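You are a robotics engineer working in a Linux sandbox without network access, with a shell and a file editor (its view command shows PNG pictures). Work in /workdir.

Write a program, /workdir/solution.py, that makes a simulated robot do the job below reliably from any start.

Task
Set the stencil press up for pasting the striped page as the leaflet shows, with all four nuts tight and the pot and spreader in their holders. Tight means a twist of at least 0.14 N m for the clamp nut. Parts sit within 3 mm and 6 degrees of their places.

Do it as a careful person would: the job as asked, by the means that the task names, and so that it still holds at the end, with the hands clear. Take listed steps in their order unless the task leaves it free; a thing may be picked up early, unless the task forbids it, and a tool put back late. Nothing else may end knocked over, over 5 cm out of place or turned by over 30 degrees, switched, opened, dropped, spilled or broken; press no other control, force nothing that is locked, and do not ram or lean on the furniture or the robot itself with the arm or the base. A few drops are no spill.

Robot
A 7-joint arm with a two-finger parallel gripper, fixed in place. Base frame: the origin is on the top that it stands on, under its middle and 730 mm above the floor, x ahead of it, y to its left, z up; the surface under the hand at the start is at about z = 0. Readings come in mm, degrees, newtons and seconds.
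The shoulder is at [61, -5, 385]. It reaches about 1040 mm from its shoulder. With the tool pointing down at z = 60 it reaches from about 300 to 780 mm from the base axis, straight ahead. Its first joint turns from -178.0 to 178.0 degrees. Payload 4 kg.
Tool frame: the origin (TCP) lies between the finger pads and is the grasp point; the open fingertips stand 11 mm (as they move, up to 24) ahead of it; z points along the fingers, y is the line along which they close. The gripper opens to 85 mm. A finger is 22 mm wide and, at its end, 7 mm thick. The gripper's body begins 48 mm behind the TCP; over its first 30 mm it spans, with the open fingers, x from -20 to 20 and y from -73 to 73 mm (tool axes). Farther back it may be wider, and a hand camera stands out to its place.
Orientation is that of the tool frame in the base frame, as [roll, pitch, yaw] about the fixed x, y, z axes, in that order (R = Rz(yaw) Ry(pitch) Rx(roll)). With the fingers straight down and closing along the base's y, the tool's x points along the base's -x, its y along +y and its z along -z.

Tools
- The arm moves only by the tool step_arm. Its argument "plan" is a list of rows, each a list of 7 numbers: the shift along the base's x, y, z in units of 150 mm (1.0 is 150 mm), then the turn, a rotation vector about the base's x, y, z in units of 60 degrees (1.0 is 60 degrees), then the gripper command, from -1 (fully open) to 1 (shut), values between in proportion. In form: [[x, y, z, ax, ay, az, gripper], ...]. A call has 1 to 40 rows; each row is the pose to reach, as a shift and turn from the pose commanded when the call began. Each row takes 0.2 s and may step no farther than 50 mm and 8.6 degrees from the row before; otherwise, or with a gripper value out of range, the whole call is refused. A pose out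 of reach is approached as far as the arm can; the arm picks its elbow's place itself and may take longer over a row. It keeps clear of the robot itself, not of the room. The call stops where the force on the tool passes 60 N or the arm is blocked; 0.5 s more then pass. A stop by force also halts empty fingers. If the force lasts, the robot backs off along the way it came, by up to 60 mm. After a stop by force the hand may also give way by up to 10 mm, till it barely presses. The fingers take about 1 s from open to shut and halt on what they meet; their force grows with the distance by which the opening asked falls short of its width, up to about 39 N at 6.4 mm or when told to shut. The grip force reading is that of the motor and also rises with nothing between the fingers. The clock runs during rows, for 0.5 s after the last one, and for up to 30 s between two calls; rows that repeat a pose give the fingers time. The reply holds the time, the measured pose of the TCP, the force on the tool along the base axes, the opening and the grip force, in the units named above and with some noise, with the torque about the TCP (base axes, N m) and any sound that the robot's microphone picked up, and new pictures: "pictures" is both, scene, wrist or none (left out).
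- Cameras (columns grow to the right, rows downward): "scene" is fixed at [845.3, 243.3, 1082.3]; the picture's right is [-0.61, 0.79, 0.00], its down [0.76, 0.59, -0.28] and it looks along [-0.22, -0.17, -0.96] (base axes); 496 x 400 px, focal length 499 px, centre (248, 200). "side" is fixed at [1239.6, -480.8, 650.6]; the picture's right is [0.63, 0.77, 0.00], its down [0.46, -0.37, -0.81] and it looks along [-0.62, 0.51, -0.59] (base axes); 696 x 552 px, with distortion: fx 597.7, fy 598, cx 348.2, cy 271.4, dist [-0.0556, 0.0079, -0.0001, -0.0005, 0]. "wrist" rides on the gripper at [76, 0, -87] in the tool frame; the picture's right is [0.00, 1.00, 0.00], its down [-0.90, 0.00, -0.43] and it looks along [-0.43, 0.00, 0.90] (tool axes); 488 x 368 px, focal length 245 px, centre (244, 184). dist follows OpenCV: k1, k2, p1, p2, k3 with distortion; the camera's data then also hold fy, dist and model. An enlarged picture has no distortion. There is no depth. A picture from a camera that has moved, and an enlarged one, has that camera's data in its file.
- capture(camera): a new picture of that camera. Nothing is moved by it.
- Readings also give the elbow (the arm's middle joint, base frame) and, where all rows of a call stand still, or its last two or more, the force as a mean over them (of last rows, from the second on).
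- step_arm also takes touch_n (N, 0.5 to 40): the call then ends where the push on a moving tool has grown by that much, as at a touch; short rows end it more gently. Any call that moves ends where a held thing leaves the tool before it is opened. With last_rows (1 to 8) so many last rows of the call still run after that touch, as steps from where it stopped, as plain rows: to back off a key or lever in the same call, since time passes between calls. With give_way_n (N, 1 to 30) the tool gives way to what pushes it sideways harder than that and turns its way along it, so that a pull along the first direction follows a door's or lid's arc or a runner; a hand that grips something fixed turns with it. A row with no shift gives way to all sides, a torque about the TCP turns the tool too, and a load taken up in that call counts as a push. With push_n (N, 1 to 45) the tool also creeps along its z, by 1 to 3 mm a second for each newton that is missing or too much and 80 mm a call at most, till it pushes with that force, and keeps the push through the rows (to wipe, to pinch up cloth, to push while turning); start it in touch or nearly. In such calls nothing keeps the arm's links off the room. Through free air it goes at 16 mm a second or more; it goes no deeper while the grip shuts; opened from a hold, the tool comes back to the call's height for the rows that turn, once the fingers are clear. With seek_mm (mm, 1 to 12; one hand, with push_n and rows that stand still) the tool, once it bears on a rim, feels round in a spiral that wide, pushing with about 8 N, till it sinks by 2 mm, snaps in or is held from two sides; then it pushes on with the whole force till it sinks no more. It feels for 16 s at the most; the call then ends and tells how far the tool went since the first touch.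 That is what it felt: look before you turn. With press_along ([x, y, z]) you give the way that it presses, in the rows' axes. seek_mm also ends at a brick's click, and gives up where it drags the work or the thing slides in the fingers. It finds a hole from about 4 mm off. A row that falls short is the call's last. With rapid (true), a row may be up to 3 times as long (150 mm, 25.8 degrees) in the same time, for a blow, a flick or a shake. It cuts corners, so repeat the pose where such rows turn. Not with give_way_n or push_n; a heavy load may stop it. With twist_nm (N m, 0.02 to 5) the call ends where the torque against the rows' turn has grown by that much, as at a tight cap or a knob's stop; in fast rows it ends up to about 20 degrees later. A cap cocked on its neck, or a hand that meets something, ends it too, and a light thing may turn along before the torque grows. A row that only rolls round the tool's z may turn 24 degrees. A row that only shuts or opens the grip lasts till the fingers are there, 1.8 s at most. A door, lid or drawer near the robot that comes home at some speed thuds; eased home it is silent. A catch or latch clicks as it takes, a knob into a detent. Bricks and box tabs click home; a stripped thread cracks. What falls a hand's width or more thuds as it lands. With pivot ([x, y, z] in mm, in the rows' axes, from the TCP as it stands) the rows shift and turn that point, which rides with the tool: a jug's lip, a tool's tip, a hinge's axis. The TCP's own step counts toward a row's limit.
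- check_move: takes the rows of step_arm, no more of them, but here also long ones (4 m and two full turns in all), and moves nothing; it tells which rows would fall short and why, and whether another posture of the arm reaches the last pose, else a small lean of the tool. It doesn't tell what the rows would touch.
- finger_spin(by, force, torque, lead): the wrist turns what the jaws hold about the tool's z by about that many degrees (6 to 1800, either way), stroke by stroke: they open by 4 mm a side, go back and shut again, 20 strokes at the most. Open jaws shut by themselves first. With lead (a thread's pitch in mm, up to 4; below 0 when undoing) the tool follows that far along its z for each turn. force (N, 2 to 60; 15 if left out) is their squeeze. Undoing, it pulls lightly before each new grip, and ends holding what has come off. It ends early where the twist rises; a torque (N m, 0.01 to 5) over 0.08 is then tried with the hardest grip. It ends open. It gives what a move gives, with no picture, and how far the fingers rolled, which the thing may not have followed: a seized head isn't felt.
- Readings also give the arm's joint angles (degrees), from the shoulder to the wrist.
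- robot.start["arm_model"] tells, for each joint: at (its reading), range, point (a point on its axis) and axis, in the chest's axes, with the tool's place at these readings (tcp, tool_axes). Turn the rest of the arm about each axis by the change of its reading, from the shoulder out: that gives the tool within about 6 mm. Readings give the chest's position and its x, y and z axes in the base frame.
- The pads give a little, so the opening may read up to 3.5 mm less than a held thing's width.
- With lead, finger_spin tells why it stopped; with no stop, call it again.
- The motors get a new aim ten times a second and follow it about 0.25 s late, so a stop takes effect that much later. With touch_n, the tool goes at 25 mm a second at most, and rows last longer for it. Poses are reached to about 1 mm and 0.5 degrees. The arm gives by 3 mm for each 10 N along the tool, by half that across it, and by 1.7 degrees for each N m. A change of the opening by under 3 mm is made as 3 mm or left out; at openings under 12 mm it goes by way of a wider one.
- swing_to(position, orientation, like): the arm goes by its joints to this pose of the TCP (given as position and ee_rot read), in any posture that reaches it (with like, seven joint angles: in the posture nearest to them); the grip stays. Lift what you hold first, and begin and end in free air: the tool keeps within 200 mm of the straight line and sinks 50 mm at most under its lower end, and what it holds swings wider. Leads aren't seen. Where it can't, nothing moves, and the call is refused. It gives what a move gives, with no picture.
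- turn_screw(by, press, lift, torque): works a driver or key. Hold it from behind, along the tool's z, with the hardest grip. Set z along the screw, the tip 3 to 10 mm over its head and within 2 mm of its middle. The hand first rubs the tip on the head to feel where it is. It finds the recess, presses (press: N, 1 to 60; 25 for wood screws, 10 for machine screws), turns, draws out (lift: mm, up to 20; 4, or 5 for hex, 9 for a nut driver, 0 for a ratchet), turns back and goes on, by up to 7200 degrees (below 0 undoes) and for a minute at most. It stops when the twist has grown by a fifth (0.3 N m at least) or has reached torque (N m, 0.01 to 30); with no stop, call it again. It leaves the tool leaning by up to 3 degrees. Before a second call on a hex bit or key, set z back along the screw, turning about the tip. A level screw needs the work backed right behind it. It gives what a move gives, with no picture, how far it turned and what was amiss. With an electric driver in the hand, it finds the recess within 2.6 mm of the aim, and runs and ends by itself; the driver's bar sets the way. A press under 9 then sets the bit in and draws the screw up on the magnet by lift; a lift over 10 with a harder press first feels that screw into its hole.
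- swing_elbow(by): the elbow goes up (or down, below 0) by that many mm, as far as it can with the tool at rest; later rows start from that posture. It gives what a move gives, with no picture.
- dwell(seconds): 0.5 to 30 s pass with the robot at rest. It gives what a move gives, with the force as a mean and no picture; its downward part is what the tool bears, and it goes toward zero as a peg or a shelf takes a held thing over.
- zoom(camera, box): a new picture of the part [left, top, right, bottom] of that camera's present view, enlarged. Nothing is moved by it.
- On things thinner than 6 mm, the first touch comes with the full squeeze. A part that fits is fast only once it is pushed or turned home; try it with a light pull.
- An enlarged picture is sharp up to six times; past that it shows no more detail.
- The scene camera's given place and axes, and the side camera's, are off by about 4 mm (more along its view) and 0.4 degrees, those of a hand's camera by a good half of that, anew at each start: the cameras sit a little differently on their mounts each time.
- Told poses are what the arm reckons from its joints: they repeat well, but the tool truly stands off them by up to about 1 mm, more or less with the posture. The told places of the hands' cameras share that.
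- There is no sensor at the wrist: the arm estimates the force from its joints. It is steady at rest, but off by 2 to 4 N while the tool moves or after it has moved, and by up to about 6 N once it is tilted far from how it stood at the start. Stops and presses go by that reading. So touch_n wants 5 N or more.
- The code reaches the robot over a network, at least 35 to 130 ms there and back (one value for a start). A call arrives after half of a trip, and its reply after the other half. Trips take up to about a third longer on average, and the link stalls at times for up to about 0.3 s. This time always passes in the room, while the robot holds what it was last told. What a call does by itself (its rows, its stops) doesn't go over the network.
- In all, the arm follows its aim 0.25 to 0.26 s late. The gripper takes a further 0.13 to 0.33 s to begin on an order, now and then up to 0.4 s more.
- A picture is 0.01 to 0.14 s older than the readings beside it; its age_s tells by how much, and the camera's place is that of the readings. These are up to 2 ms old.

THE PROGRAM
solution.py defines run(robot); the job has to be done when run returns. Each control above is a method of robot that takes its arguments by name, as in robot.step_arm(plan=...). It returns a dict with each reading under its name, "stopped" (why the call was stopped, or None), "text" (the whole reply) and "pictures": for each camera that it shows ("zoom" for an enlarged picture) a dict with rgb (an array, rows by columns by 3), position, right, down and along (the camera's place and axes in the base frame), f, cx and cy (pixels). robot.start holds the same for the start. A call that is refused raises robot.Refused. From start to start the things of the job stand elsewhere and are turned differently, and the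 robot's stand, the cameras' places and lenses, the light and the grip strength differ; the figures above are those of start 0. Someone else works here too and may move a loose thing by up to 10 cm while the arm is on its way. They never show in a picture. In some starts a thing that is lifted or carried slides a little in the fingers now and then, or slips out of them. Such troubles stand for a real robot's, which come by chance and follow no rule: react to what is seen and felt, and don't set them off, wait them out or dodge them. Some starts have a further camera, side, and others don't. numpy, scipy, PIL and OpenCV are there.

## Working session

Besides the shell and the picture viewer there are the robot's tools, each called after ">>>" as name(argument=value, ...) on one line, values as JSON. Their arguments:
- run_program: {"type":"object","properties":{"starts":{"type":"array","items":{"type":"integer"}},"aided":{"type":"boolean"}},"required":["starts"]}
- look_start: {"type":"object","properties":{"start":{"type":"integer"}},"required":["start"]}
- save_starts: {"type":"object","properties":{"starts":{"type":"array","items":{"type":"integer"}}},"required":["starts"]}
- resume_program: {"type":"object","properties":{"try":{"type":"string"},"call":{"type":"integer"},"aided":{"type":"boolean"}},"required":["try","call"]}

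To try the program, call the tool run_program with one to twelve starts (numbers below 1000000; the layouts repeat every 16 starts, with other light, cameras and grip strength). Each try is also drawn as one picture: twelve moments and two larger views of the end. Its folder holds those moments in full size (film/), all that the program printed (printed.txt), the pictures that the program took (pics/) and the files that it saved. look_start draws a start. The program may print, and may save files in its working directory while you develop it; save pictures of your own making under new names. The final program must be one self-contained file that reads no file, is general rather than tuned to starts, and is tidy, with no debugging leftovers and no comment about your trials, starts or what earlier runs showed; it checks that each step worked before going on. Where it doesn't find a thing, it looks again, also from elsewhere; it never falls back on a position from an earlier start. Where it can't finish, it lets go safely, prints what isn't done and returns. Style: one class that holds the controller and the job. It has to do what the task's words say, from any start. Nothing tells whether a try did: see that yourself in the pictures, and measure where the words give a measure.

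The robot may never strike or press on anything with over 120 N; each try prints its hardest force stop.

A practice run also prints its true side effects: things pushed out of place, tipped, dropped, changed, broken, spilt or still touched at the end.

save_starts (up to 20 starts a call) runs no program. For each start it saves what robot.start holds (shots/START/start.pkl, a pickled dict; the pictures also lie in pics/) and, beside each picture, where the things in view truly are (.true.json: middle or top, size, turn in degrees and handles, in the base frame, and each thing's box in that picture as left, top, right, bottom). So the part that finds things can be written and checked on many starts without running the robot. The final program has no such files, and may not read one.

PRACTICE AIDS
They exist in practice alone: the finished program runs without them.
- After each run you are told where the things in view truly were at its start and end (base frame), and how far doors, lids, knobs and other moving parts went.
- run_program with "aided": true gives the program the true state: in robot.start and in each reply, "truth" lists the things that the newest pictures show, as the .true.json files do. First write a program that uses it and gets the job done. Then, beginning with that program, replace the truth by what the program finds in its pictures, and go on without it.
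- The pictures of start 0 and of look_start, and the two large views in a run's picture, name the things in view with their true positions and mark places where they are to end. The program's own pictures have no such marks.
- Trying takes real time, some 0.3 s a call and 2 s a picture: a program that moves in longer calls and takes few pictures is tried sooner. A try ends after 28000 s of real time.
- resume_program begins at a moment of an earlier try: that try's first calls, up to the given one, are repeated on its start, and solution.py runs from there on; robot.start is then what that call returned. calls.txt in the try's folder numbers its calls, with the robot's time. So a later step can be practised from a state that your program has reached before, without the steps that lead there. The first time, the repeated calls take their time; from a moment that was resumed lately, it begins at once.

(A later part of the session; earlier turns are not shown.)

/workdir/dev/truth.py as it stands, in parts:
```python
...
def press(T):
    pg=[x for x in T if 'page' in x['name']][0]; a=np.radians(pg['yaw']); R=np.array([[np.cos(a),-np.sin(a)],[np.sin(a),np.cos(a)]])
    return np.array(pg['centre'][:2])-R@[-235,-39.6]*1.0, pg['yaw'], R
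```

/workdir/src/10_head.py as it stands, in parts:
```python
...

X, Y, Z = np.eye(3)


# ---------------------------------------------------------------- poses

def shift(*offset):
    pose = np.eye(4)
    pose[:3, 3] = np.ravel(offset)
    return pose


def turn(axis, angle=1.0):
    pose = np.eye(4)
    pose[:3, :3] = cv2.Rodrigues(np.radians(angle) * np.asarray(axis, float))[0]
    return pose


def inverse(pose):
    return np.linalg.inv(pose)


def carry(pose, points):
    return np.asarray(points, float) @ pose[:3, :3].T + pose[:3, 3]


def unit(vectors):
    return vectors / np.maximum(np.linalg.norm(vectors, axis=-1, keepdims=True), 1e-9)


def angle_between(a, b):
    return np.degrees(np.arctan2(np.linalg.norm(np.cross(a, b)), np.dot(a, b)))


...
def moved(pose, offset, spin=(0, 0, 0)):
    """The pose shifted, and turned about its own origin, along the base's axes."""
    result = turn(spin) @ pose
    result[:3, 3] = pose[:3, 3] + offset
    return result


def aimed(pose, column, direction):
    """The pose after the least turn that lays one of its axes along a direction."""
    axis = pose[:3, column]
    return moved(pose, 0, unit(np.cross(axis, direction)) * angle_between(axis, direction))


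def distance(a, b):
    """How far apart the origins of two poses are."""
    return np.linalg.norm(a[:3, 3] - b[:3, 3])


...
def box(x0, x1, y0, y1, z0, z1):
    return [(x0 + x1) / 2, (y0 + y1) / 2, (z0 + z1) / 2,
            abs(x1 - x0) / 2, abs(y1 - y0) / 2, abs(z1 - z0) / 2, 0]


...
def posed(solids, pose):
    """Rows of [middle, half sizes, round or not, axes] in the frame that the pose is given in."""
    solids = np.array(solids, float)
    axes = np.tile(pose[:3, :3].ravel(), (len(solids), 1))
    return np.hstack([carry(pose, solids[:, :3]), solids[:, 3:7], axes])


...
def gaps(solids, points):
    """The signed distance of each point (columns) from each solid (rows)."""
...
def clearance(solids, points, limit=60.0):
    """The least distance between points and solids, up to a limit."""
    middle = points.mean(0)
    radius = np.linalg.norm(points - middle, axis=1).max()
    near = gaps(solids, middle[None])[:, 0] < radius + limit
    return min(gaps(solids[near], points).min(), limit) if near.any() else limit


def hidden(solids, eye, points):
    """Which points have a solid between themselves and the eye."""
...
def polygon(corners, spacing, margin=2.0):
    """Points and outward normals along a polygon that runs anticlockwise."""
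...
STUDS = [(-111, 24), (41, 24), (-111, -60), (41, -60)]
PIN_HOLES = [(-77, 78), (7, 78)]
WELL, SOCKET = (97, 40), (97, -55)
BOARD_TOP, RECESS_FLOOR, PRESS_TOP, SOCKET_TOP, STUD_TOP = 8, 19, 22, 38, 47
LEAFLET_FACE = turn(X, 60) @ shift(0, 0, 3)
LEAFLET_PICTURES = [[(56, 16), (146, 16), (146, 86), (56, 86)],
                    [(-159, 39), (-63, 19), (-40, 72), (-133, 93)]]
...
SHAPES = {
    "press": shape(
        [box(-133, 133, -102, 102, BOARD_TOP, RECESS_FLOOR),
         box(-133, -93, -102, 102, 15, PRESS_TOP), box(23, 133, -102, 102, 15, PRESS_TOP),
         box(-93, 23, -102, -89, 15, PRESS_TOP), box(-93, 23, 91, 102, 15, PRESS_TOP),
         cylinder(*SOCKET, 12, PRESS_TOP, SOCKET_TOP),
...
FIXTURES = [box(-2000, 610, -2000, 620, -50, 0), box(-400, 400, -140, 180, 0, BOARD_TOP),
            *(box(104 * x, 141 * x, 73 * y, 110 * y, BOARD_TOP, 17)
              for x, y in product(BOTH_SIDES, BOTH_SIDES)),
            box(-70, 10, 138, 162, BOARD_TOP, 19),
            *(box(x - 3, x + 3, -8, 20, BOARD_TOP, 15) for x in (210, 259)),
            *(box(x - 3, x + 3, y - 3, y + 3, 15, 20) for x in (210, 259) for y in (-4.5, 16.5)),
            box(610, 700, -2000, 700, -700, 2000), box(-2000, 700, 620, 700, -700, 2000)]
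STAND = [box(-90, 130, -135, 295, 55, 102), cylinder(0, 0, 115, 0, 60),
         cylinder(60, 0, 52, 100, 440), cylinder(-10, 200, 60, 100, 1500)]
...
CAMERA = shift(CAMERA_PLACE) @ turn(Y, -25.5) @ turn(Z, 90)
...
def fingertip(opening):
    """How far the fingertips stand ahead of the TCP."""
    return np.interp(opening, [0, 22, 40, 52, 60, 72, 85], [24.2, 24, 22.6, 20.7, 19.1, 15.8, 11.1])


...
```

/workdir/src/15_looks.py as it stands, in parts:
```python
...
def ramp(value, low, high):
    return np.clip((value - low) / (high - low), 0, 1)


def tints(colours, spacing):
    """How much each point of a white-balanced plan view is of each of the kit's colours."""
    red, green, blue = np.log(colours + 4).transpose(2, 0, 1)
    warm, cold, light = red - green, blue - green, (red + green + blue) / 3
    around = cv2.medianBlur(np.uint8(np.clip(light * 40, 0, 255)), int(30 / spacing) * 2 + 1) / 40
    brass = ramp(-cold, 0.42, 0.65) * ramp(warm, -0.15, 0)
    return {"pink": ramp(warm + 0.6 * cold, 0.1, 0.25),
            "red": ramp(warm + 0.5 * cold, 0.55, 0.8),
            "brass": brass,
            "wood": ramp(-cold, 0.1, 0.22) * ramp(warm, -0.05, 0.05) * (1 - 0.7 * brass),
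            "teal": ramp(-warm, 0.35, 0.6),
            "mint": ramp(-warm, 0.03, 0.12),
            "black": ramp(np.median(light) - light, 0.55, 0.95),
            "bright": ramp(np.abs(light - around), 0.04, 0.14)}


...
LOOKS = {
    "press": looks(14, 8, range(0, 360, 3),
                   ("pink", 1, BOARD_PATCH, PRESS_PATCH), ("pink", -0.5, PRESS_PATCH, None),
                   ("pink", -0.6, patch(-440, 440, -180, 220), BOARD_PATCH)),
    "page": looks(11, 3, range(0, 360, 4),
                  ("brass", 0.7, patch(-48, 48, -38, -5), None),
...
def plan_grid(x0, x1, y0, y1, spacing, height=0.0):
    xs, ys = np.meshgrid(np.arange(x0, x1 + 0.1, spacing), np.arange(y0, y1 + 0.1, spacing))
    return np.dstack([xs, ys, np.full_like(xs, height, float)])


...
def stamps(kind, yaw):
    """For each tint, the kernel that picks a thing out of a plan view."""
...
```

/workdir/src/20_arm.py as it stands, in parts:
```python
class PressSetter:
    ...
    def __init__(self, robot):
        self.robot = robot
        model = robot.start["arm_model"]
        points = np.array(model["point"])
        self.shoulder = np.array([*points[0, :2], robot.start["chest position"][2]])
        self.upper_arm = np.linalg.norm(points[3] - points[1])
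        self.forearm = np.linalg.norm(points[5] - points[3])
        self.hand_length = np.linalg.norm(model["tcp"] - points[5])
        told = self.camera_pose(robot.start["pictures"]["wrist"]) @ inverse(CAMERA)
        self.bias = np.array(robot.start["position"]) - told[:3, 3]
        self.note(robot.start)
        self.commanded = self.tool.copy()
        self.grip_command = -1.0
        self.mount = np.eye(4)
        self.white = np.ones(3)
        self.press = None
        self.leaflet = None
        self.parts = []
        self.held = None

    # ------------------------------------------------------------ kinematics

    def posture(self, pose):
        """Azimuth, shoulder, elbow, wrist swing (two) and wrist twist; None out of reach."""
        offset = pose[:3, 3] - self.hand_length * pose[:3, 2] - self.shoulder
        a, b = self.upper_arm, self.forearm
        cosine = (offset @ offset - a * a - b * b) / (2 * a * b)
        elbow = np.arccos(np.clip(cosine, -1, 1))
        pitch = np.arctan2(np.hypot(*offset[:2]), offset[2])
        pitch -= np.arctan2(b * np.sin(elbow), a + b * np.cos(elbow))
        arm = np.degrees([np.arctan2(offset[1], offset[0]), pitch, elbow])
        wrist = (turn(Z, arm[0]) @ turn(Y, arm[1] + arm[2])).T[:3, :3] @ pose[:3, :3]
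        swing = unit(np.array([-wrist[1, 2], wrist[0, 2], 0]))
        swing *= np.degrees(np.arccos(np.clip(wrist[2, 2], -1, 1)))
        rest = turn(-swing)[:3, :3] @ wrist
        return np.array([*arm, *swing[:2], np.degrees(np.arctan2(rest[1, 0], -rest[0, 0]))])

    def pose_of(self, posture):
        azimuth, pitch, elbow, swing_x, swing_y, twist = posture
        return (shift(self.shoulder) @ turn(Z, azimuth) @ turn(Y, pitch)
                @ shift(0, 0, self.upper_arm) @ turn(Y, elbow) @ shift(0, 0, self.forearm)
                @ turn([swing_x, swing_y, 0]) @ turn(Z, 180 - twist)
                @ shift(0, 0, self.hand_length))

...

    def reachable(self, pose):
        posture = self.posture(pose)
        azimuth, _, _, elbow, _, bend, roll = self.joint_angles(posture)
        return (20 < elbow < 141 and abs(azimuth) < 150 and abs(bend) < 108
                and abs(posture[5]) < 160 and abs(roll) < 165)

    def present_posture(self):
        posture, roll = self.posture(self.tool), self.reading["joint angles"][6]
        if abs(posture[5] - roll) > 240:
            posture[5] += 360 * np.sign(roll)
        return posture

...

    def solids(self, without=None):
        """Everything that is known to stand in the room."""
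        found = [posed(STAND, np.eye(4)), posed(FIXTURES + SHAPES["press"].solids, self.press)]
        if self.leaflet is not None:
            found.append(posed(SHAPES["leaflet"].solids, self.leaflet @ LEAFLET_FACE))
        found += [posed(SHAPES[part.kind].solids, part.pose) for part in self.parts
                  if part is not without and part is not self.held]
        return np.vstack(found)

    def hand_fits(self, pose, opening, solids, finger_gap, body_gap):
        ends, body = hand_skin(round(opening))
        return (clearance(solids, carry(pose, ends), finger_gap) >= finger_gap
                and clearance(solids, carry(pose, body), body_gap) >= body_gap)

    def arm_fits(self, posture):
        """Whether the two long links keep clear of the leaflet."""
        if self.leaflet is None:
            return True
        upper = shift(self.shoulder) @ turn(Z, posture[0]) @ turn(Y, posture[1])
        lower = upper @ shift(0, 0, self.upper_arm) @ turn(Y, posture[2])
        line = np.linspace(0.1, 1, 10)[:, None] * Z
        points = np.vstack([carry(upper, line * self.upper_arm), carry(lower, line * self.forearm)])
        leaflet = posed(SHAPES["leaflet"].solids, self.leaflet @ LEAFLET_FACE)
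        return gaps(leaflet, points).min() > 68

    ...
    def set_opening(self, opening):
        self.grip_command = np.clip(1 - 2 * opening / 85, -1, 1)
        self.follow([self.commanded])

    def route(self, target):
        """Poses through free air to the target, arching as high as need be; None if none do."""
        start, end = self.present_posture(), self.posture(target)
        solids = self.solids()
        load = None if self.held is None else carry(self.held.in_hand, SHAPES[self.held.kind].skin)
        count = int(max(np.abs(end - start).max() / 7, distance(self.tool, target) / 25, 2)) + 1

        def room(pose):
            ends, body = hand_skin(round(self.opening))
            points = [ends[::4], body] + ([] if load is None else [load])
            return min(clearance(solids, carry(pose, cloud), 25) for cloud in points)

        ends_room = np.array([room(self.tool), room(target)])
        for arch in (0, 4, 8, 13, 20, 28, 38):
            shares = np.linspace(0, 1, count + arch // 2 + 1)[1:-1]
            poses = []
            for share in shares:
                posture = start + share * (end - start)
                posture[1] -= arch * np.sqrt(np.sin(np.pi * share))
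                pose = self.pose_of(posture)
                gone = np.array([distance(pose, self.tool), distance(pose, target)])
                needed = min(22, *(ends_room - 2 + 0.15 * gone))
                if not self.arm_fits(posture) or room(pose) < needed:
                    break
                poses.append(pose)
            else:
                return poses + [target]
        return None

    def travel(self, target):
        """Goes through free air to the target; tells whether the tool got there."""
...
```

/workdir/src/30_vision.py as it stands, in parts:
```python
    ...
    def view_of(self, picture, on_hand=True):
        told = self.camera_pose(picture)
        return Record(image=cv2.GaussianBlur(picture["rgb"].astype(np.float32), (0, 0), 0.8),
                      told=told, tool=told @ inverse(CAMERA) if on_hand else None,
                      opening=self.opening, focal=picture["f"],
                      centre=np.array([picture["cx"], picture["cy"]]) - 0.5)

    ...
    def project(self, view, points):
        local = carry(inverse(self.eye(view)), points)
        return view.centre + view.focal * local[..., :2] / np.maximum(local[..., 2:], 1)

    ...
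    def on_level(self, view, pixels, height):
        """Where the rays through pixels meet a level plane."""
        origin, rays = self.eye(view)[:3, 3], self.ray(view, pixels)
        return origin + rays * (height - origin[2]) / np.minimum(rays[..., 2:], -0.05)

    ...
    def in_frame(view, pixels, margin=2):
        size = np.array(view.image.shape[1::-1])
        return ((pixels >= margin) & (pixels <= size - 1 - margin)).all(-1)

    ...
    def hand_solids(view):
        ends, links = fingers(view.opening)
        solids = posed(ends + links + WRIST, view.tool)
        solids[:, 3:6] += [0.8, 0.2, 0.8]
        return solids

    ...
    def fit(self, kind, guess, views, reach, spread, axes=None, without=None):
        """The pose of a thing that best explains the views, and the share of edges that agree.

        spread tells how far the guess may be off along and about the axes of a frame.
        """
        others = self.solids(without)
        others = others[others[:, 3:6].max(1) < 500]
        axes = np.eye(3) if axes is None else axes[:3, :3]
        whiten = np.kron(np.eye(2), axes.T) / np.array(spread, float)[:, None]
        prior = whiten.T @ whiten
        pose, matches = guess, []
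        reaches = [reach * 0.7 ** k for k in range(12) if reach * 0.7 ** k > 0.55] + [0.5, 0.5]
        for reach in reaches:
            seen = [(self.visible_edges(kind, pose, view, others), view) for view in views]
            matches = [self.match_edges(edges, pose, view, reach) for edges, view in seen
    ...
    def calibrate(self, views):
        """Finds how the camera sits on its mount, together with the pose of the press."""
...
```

```bash
cd /workdir; cat > src/17_grips.py <<'E'


# ---------------------------------------------------------------- places and grips

def spins(count):
    return [turn(Z, 360 * k / count) for k in range(count)]


def flipped(poses):
    return poses + [pose @ turn(Y, 180) for pose in poses]


# The turns after which a part is as it was.
SYMMETRIES = {"page": spins(1), "stencil": spins(1), "bar": flipped(spins(2)),
              "nut": flipped(spins(24)), "pin": spins(24), "pot": spins(24), "spreader": spins(2)}
ROUND = ("nut", "pin", "pot")

# The ways in which a part can lie on a level top, the usual one first.
RESTS = {"page": [np.eye(4)],
         "stencil": spins(2),
         "bar": [shift(0, 0, 6), shift(0, 0, 10) @ turn(Y, 90)],
         "nut": [shift(0, 0, 6)] + [spin @ shift(0, 0, 11) @ turn(Y, 90) for spin in spins(8)[:4]],
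         "pin": [shift(0, 0, 15), shift(0, 0, 6) @ turn(Y, 180)]
         + [spin @ shift(0, 0, 7) @ turn(Y, 90) for spin in spins(8)],
         "pot": [shift(0, 0, 22)]
         + [spin @ shift(-17, 0, 26) @ turn(Y, 90) for spin in spins(8)],
         "spreader": [shift(0, 0, 6) @ turn(Y, 90) @ turn(Z, 90)]}


def job_step(kind, x, y, z, entry):
    """A part's place in the press frame, and how far above that it meets what guides it."""
    return Record(kind=kind, place=shift(x, y, z), entry=entry, part=None)


def job_steps():
    """The steps of the leaflet, in their order."""
    return [job_step("page", -35, 1, RECESS_FLOOR, 3),
            *(job_step("pin", *hole, PRESS_TOP + 6, 9) for hole in PIN_HOLES),
            job_step("stencil", -35, -18, PRESS_TOP, 25),
            *(job_step("bar", x, -18, 31, 22) for x in (-111, 41)),
            *(job_step("nut", *STUDS[k], 43, 10) for k in (0, 3, 1, 2)),
            job_step("pot", *WELL, WELL_FLOOR + 22, PRESS_TOP - WELL_FLOOR),
            job_step("spreader", *SOCKET, SOCKET_FLOOR + 39.5, SOCKET_TOP - SOCKET_FLOOR)]


def hold(middle, yaw, width, patch_size, cost=0.0, leans=range(-180, 180, 10), spare=14):
    """Two opposite faces of a part: where, how far apart, and the half sizes of their patch."""
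    return Record(frame=shift(middle) @ turn(Z, yaw) @ turn(X, 180), width=width, cost=cost,
                  patch=patch_size, leans=leans, opening=width + spare)


SLIGHT = range(-60, 61, 10)
HOLDS = {
    "page": [*(hold((0, 77, 9), yaw, 14, (10, 6), 0, SLIGHT) for yaw in (0, 180)),
             *(hold((0, 77, 9), yaw, 30, (7, 6), 1, SLIGHT) for yaw in (90, 270))],
    "stencil": [*(hold((0, -56, 9), yaw, 12, (10, 6), 0, SLIGHT) for yaw in (0, 180)),
                *(hold((0, -56, 9), yaw, 30, (6, 6), 1, SLIGHT) for yaw in (90, 270))],
    "bar": [hold((0, y, 0), 90, 20, (10, 6), abs(y) / 25, SLIGHT) for y in (0, -25, 25)],
    "nut": [hold((0, 0, 0), 0, 22, (0, 6)), hold((0, 0, 0), 0, 22, (0, 6), 1.5, spare=6)],
    "pin": [hold((0, 0, 0), 0, 14, (0, 6)), hold((0, 0, 0), 0, 14, (0, 6), 1.5, spare=6)],
    "pot": [hold((0, 0, 5), 0, 52, (0, 11), spare=18)],
    "spreader": [hold((0, 0, 2), 90 + roll, 12, (0, 10), abs(roll) / 40,
                      [side * lean for side in BOTH_SIDES for lean in range(35, 146, 5)], 22)
                 for roll in (0, -30, 30)],
}


@lru_cache(maxsize=None)
def grips(kind):
    """The ways to hold a part: the tool's pose in its frame, and a cost for a scant hold."""
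    rows = []
    for family, (faces, lean) in enumerate((faces, lean) for faces in HOLDS[kind]
                                           for lean in faces.leans):
        contact = np.array(list(product(np.linspace(-1, 1, 5), [0], np.linspace(-0.95, 0.95, 11))))
        contact = carry(turn(Y, -lean), contact * [faces.patch[0], 0, faces.patch[1]])
        for aside, depth in product((0, -4, 4, -8, 8), np.arange(-3, 14, 1.0)):
            covered = np.mean((np.abs(contact[:, 0] + aside) <= 10.5) & (contact[:, 2] < depth))
            if covered >= 0.3:
                tool = faces.frame @ turn(Y, lean) @ shift(-aside, 0, depth - fingertip(faces.width))
                cost = faces.cost + 5 * (1 - covered) ** 2 + 0.03 * abs(aside) + 0.01 * depth
                rows.append((tool, cost, faces.width, faces.opening, family,
                             lean == 0 and aside == 0))
    return Record(**dict(zip(("tool", "cost", "width", "opening", "family", "axial"),
                             map(np.array, zip(*rows)))))
E
cat > src/40_find.py <<'E'

    # ------------------------------------------------------------ finding things

    def sightings(self, kind, view, frame, region, least, count):
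        """Where a thing's colours show in a region of a level frame, the best places first."""
        look = LOOKS[kind]
        grid = plan_grid(*region, look.spacing, look.height)
        pixels = self.project(view, carry(frame, grid))
        valid = self.in_frame(view, pixels)
        if valid.sum() < 100:
            return []
        colours = self.colours(view.image, pixels) / self.white
        colours[~valid] = np.median(colours[valid].mean(1))
        maps = {tint: np.float32(share * valid)
                for tint, share in tints(np.float32(colours), look.spacing).items()}
        scores = np.array([sum(cv2.filter2D(maps[tint], -1, kernel, borderType=cv2.BORDER_CONSTANT)
                               for tint, kernel in stamps(kind, yaw).items())
                           for yaw in look.yaws]) * valid
        best, found = scores.max(0), []
        while len(found) < count and best.max() > least:
            row, column = np.unravel_index(best.argmax(), best.shape)
            place = shift(grid[row, column]) @ turn(Z, look.yaws[scores[:, row, column].argmax()])
            found.append(frame @ place)
            own = posed([look.patches[0][2]], place)
            best[gaps(own, grid.reshape(-1, 3)).reshape(best.shape) < 10] = 0
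        return found

    def press_in(self, view):
        """The pose of the press that one view suggests, or None."""
        pixels = view.image.reshape(-1, 3)
        brightness = pixels.mean(1)
        low, high = np.percentile(brightness, (55, 92))
        self.white = np.median(pixels[(brightness >= low) & (brightness <= high)], axis=0)
        self.white /= self.white.mean()
        fits = []
        for sighting in self.sightings("press", view, np.eye(4), (-300, 1200, -900, 900), 0.1, 1):
            for way in (np.eye(4), shift(0, 40, 0) @ turn(Z, 180), turn(Z, 180)):
                self.press = sighting @ way @ shift(0, 0, -LOOKS["press"].height)
                fits.append(self.fit("press", self.press, [view], 20, (20, 20, 0.1, 0.1, 0.1, 4)))
        return max(fits, key=lambda found: found[1])[0] if fits else None

    def overviews(self):
        """Views of the whole table: from the fixed cameras, then from the hand held high."""
        fixed = [name for name in ("scene", "side") if name in self.robot.start["pictures"]]
        for name in fixed:
            yield self.view_of(self.robot.start["pictures"][name], on_hand=False)
        for azimuth in (0, 45, -45):
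            if self.swing(self.pose_of([azimuth, 10, 80, 0, 60, 0])):
                yield self.look()
                yield self.view_of(self.robot.capture(camera="scene")["pictures"]["scene"], False)

    def find_press(self):
        for overview in self.overviews():
            self.press, self.mount = self.press_in(overview), np.eye(4)
            if self.press is None:
                continue
            self.leaflet = self.press @ shift(0, 210, 0)
            views = [self.look() for pose in self.calibration_poses() if self.travel(pose)]
            if len(views) >= 3 and self.calibrate(views) > 0.7:
                table = carry(self.press, plan_grid(-300, 300, 190, 200, 10))
                pixels = [self.project(view, table) for view in views]
                colours = np.vstack([self.colours(view.image, spots)[self.in_frame(view, spots)]
                                     for view, spots in zip(views, pixels)])
                self.white = np.median(colours / colours.mean(1, keepdims=True), axis=0)
                return
        raise Stuck("the press was not found")

    def calibration_poses(self):
        """Poses that look at the press with the hand turned and leaning in several ways."""
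        middle = carry(self.press, (0, 0, PRESS_TOP))
        offset = middle - self.shoulder
        outward = turn(Z, np.degrees(np.arctan2(offset[1], offset[0])))
        side = 1 if self.present_posture()[5] >= 0 else -1
        for twist, least_lean in ((100, 0), (20, 0), (0, 35), (-100, 0)):
            for lean in range(least_lean, 60, 6):
                pose = outward @ turn(Y, -lean) @ turn(X, 180) @ turn(Z, -side * twist)
                pose[:3, 3] = middle - carry(pose @ CAMERA, 290 * Z)
                if self.strain(pose) < 4:
                    yield pose
                    break

    def find_leaflet(self):
        """The leaflet is in the arm's way: finds it by two of its dark pictures."""
        inner, outer = (np.vstack([carry(LEAFLET_FACE, points + margin * normals)
                                   for points, normals in (polygon(corners, 12, 8)
                                                           for corners in LEAFLET_PICTURES)])
                        for margin in (-4, 5))
        guesses = np.array([self.press @ shift(x, y, 0) @ turn(Z, yaw) for x, y, yaw in product(
            range(-160, 161, 5), range(185, 300, 4), range(-15, 16, 3))])
        aim = carry(self.press, (0, 255, 50))
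        for way in ((0, -0.6, 1), (0.4, -0.8, 1), (-0.4, -0.8, 1)):
            if not self.go_and_see(aim, 370, self.press[:3, :3] @ unit(np.array(way))):
                continue
            view = self.look()
            light = np.log(view.image.mean(2) + 4)
            dark, pale = (self.colours(light, self.project(
                view, points @ guesses[:, :3, :3].transpose(0, 2, 1) + guesses[:, None, :3, 3]))
                for points in (inner, outer))
            contrast = np.clip(pale - dark, -0.3, 0.3) * (np.minimum(pale, dark) > 0)
            pose, score = self.fit("leaflet", guesses[contrast.mean(1).argmax()], [view], 4,
                                   (5, 5, 0.1, 0.1, 0.1, 3))
            print("leaflet", score, contrast.mean(1).max())  # DEV
            if score > 0.45:
                self.leaflet = pose
                return

    def go_and_see(self, point, how_far, way=Z):
        """Brings the hand camera to look at a point, as nearly from one way as it can."""
        cameras = np.array([aimed(turn(X, 180), 2, -way) @ spin @ turn(X, tilt) @ roll
                            for tilt in (0, 15, 30, 45) for spin in spins(8 if tilt else 1)
                            for roll in spins(12)])
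        cameras[:, :3, 3] = point - how_far * cameras[:, :3, 2]
        tools = cameras @ inverse(CAMERA)
        aslant = np.degrees(np.arccos(np.clip(-cameras[:, :3, 2] @ way, -1, 1)))
        costs = self.strain(tools) + (aslant / 15) ** 2
        costs += np.abs(self.posture(tools)[:, 5] - self.present_posture()[5]) / 200
        solids, tries = self.solids(), 0
        for index in np.argsort(costs)[:np.isfinite(costs).sum()]:
            if self.hand_fits(tools[index], self.opening, solids, 40, 40):
                tries += 1
                if self.travel(tools[index]):
                    return True
                if tries > 5:
                    break
        return False

    def floor_under(self, point, without=None):
        heights = np.arange(60, -0.1, -0.25)
        column = np.array([[*point[:2], height] for height in heights])
        inside = gaps(self.solids(without), column).min(0) <= 0.01
        return heights[inside.argmax()] if inside.any() else 0.0

    def settled(self, kind, pose, score, views, without=None):
        """The pose laid level on what is under it, where the views agree with that."""
        up = pose[2, :3]
        upright = np.eye(3)[np.abs(up).argmax()] * np.sign(up[np.abs(up).argmax()])
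        if kind in ROUND and abs(up[2]) < 0.5:
            upright = unit(up * [1, 1, 0])
        way = pose[:3, :3] @ upright
        level = moved(pose, 0, unit(np.cross(way, Z)) * angle_between(way, Z))
        skin = carry(level, SHAPES[kind].skin)
        sole = skin[skin[:, 2] < skin[:, 2].min() + 0.3]
        drop = sole[0, 2] - self.floor_under(sole.mean(0), without)
        sight = pose[:3, 3] - self.eye(views[-1])[:3, 3]
        if angle_between(way, Z) > 9 or abs(drop) > 0.025 * np.linalg.norm(sight):
            return pose, score
        level = moved(level, -drop * sight / sight[2])
        level, level_score = self.fit(kind, level, views, 1.2, (3, 3, 0.01, 0.01, 0.01, 5),
                                      without=without)
        return (level, level_score) if level_score > score - 0.07 else (pose, score)

    def recognise(self, kind, sighting, view):
        """Tries the ways in which a part may lie at a sighting; gives its pose, or None."""
        radius = SHAPES[kind].radius + 6
        close = self.look(carry(sighting, radius * np.vstack([np.eye(3)[:2], -np.eye(3)[:2]])))
        floor = self.floor_under(sighting[:3, 3])
        pixel = self.project(view, sighting[:3, 3])
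        base = sighting.copy()
        base[:3, 3] = self.on_level(view, pixel, floor + LOOKS[kind].height - BOARD_TOP)
        base[2, 3] = floor
        guesses = [base @ rest for rest in RESTS[kind]]
        if kind in ("nut", "pot", "bar"):
            guesses += [base @ shift(0, 0, 3) @ RESTS[kind][0] @ spin @ turn(Y, 25)
                        for spin in spins(2 if kind == "bar" else 6)]
        best, best_score = None, 0.0
        for index, guess in enumerate(guesses):
            pose, score = self.fit(kind, guess, [close], 8, (8, 8, 2.5, 10, 10, 10))
            pose, score = self.settled(kind, pose, score, [close])
            room = clearance(self.solids(), carry(pose, SHAPES[kind].skin), 20)
            score -= 0.04 * (index > 0) + 0.03 * max(0, -room - 3, room - 6)
            if score > best_score:
                best, best_score = pose, score
            if best_score > 0.88:
                break
        self.dev_seen(kind, best, best_score, close)  # DEV
        return best if best_score > LEAST_SCORE else None

    def loose(self, kind):
        taken = [step.part for step in self.steps]
        return [part for part in self.parts
                if part.kind == kind and not any(part is other for other in taken)]

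    def lacking(self):
        """The kinds of which fewer parts are known than the job needs."""
        return [kind for kind in SYMMETRIES if sum(part.kind == kind for part in self.parts)
                < sum(step.kind == kind for step in self.steps)]

    def scan(self, region):
        """Adds the parts that the hand camera shows in a region from where it is."""
        view = self.look()
        eye = self.eye(view)[:3, 3]
        screens = np.vstack([self.hand_solids(view), posed(STAND, np.eye(4)),
                             posed(SHAPES["leaflet"].solids, self.leaflet @ LEAFLET_FACE)])
        for kind in self.lacking():
            for sighting in self.sightings(kind, view, self.press, region, 0.2, 8):
                point = sighting[None, :3, 3]
                known = [posed(SHAPES[part.kind].solids, part.pose) for part in self.parts
                         if part.kind == kind or part.kind in ROUND]
                if (kind not in self.lacking() or hidden(screens, eye, point)[0]
                        or any(gaps(solids, point).min() < 2 for solids in known)):
                    continue
                pose = self.recognise(kind, sighting, view)
                if pose is not None and all(distance(pose, part.pose) > 12 for part in self.parts
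                                            if part.kind == kind):
                    self.parts.append(Record(kind=kind, pose=pose))

    def survey(self, near=None):
        """Looks over the table till every part is known, beginning near a point if given."""
        stations = [] if near is None else [(*carry(inverse(self.press), near)[:2], 330, 0, 0)]
        stations += [(230, 10, 400, 0, 0), (-250, 20, 400, 0, 0), (0, 30, 340, 0, -0.2),
                     (-380, 60, 330, 0.3, -0.3), (-200, -90, 300, 0, -0.4),
                     (-200, 170, 300, -0.3, -0.3), (200, 170, 300, 0.3, -0.3),
                     (300, -60, 300, -0.3, -0.3), (0, -90, 300, 0, -0.5), (0, 150, 300, 0, 0)]
        if self.opening < 80:
            self.set_opening(85)
        for x, y, how_far, *slant in stations:
            if not self.lacking():
                return
            way = self.press[:3, :3] @ unit(np.array([*slant, 1.0]))
            if self.go_and_see(carry(self.press, (x, y, BOARD_TOP)), how_far, way):
                self.scan((max(x - 270, -600), min(x + 270, 590), -215, 330))

    def measure(self, part, reach=8):
        """Measures a resting part from where the hand is; tells whether it is still there."""
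        view = self.look(carry(part.pose, SHAPES[part.kind].skin * 1.1))
        pose, score = self.fit(part.kind, part.pose, [view], reach, (5, 5, 3, 8, 8, 8), without=part)
        pose, score = self.settled(part.kind, pose, score, [view], part)
        self.dev_seen(part.kind, pose, score, view)  # DEV
        if score > LEAST_SCORE:
            part.pose = pose
        return score > LEAST_SCORE

    def forget(self, part):
        self.parts = [other for other in self.parts if other is not part]
E
cat > src/50_plan.py <<'E'

    # ------------------------------------------------------------ choosing grips

    def approaches(self, part, pose, slack=0.0):
        """The cost of each grip (rows) in each symmetric way (columns) on a part at a pose."""
        table = grips(part.kind)
        pose = moved(pose, slack * Z)
        tools = (pose @ np.array(SYMMETRIES[part.kind]))[None] @ table.tool[:, None]
        tilt = np.degrees(np.arccos(np.clip(-tools[..., 2, 2], -1, 1)))
        costs = np.full(tilt.shape, np.inf)
        steep = tilt < 66
        costs[steep] = self.strain(tools[steep]) + (tilt[steep] / 30) ** 2
        solids = self.solids(part)
        near = solids[gaps(solids, pose[None, :3, 3])[:, 0] < SHAPES[part.kind].radius + 40]
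        for opening, width in set(zip(table.opening, table.width)):
            chosen = np.isfinite(costs) & (table.opening == opening)[:, None]
            if not chosen.any():
                continue
            tips = np.array([[x, side * y, fingertip(width)] for x in (-11, 0, 11)
                             for side in BOTH_SIDES for y in (width / 2 + 2, opening / 2 + 7.5)])
            points = tips @ tools[chosen][:, :3, :3].transpose(0, 2, 1) + tools[chosen][:, None, :3, 3]
            below, around = (np.min([gaps(solid[None], points.reshape(-1, 3) + rise * Z)
                                     .reshape(len(points), -1).min(1) for solid in near], axis=0)
                             for rise in (0, 5))
            costs[chosen] += np.where(below < 1.2, np.inf, 0.5 * np.maximum(2.8 - below, 0) ** 2
                                      + 0.3 * np.maximum(6 - around, 0))
        return Record(part=part, pose=pose, tools=tools, costs=costs, solids=solids, checked=set())

    def confirmed(self, options, row):
        """The best tool pose for a grip if the whole hand and arm fit there; else strikes it out."""
        table = grips(options.part.kind)
        column = options.costs[row].argmin()
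        tool, opening = options.tools[row, column], table.opening[row]
        if (row, column) not in options.checked:
            itself = posed(SHAPES[options.part.kind].solids, options.pose)
            solids = np.vstack([options.solids, itself])
            above = moved(tool, max(SAFE_HEIGHT + 15 - tool[2, 3], 30) * Z)
            if not (np.isfinite(self.strain(above)) and self.arm_fits(self.posture(tool))
                    and all(self.hand_fits(moved(tool, rise * Z), opening, solids, 1.0, 7)
                            for rise in (0, 12, 28, 50))):
                options.costs[table.family == table.family[row], column] = np.inf
                return None
            options.checked.add((row, column))
        return tool

    def best_move(self, source, target, axial=False):
        """The best grip that suits a part both where it is and where it is to go, or None."""
        table = grips(source.part.kind)
        own = np.where(table.axial | (not axial), table.cost, np.inf)
        while True:
            totals = own + source.costs.min(1) + target.costs.min(1)
            row = totals.argmin()
            if not np.isfinite(totals[row]):
                return None
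            start, end = self.confirmed(source, row), self.confirmed(target, row)
            if start is not None and end is not None:
                return Record(cost=totals[row], start=start, end=end, target=target.pose,
                              in_hand=inverse(table.tool[row]), width=table.width[row],
                              opening=table.opening[row], staging=False)

    def free_spots(self, part):
        """Places on the board, in easy reach, where a part can be put down for a new grip."""
        spots = carry(self.press, plan_grid(-340, 340, -80, 120, 20, BOARD_TOP)).reshape(-1, 3)
        solids = self.solids(part)
        solids = solids[solids[:, 2] + solids[:, 5] > BOARD_TOP + 0.5]
        room = gaps(solids, spots + 3 * Z).min(0) - SHAPES[part.kind].radius
        costs = np.abs(np.linalg.norm((spots - self.shoulder)[:, :2], axis=1) - 480) / 100
        costs += np.maximum(50 - room, 0) / 12 + np.linalg.norm(spots - part.pose[:3, 3], axis=1) / 900
        costs[room < 8] = np.inf
        for _ in range(3):
            if np.isfinite(costs.min()):
                spot = spots[costs.argmin()]
                costs[np.linalg.norm(spots - spot, axis=1) < 110] = np.inf
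                yield shift(spot)

    def plan(self, part, step):
        """The next move for a part: to its place, or to a spot from which that is in reach."""
        kind, axial = part.kind, part.kind == "nut"
        source = self.approaches(part, part.pose)
        goal = self.approaches(part, self.press @ step.place, {"pin": 4, "nut": 6}.get(kind, 0))
        best = self.best_move(source, goal, axial)
        halfway = None
        for spot in self.free_spots(part):
            if best is not None and best.cost < 9 + 4 * best.staging:
                break
            ways = RESTS[kind] if kind in ROUND else [spin @ RESTS[kind][0] for spin in spins(12)]
            for way in ways:
                stage = self.approaches(part, spot @ way)
                first = self.best_move(source, stage)
                if first is None:
                    continue
                second = self.best_move(stage, goal, axial)
                first.staging = True
                if second is None:
                    if distance(part.pose, spot) > 40 and (halfway is None or first.cost < halfway.cost):
                        halfway = first
                    continue
                first.cost += second.cost + 4
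                if best is None or first.cost < best.cost:
                    best = first
        return best or halfway
E
python3 - <<'E'
p='/workdir/src/20_arm.py'; s=open(p).read()
a=s.index('    def posture(self, pose):'); b=s.index('    def pose_of(self, posture):')
s=s[:a]+'''    def posture(self, poses):
        """Azimuth, shoulder, elbow, wrist swing (two) and wrist twist for one pose or many."""
        x, y, z = (poses[..., :3, 3] - self.hand_length * poses[..., :3, 2] - self.shoulder).T
        a, b = self.upper_arm, self.forearm
        elbow = np.arccos(np.clip((x * x + y * y + z * z - a * a - b * b) / (2 * a * b), -1, 1))
        pitch = np.arctan2(np.hypot(x, y), z) - np.arctan2(b * np.sin(elbow), a + b * np.cos(elbow))
        azimuth = np.arctan2(y, x)
        forearm = Rotation.from_euler("ZY", np.stack([azimuth, pitch + elbow], -1)).as_matrix()
        wrist = np.swapaxes(forearm, -1, -2) @ poses[..., :3, :3]
        swing = unit(np.stack([-wrist[..., 1, 2], wrist[..., 0, 2]], -1))
        swing *= np.arccos(np.clip(wrist[..., 2, 2:], -1, 1))
        twist = np.arctan2(wrist[..., 1, 0] - wrist[..., 0, 1], -wrist[..., 0, 0] - wrist[..., 1, 1])
        return np.degrees(np.stack([azimuth, pitch, elbow, *swing.T, twist], -1))

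'''+s[b:]
a=s.index('    def reachable(self, pose):'); b=s.index('    def present_posture(self):')
s=s[:a]+'''    def strain(self, poses):
        """A cost that grows towards the limits of the joints, and is endless beyond them."""
        azimuth, _, elbow, swing_x, swing_y, twist = self.posture(poses).T
        bend = np.hypot(swing_x, swing_y)
        roll = np.abs(twist - np.degrees(np.arctan2(swing_x, np.maximum(swing_y, 20))))
        within_limits = ((20 < elbow) & (elbow < 141) & (np.abs(azimuth) < 150) & (bend < 108)
                         & (np.abs(twist) < 160) & (roll < 165))
        cost = (3 * ramp(-elbow, -45, -20) ** 2 + 2 * ramp(elbow, 125, 141) ** 2
                + ramp(bend, 90, 108) ** 2 + (twist / 160) ** 4 + 0.2 * (twist / 160) ** 2
                + 0.5 * ramp(-bend, -20, 0) + (swing_x / 60) ** 2)
        return np.where(within_limits, cost, np.inf)

'''+s[b:]
s=s.replace('''        self.held = None

    # ---''','''        self.held = None
        self.steps = job_steps()

    # ---''',1)
s=s.replace('''    def solids(self, without=None):
        """Everything that is known to stand in the room."""
        found = [posed(STAND, np.eye(4)), posed(FIXTURES + SHAPES["press"].solids, self.press)]
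        if self.leaflet is not None:
''','''    def solids(self, without=None):
        """Everything that is known to stand in the room, but for one part or fixed thing."""
        found = [posed(STAND, np.eye(4))]
        if without != "press":
            found.append(posed(FIXTURES + SHAPES["press"].solids, self.press))
        if self.leaflet is not None and without != "leaflet":
''')
s=s.replace('''        if self.leaflet is None:
            return True
        upper''','''        upper''')
s=s.replace('''        solids = self.solids()
        load =''','''        solids = np.vstack([self.solids(), posed([ANY_PART], self.press)])
        load =''')
open(p,'w').write(s)
p='/workdir/src/30_vision.py'; s=open(p).read()
s=s.replace("others = self.solids(without)\n","others = self.solids(kind if kind in (\"press\", \"leaflet\") else without)\n")
open(p,'w').write(s)
p='/workdir/src/10_head.py'; s=open(p).read()
s=s.replace('''LEAFLET_FACE =''','''WELL_FLOOR, SOCKET_FLOOR = 11, 19
LEAFLET_FACE =''',1)
s=s.replace('''STAND = [''','''ANY_PART = box(-450, 400, -190, 200, 0, 40)
SAFE_HEIGHT = 64
STAND = [''',1)
s=s.replace('''X, Y, Z = np.eye(3)
''','''X, Y, Z = np.eye(3)
LEAST_SCORE = 0.5


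class Stuck(Exception):
    """The job cannot go on."""
''',1)
open(p,'w').write(s)
p='/workdir/src/15_looks.py'; s=open(p).read()
s=s.replace('ramp(warm + 0.6 * cold, 0.1, 0.25)','ramp(warm + 0.6 * cold, 0.06, 0.24)')
open(p,'w').write(s)
E
```

```text
(no output)
```

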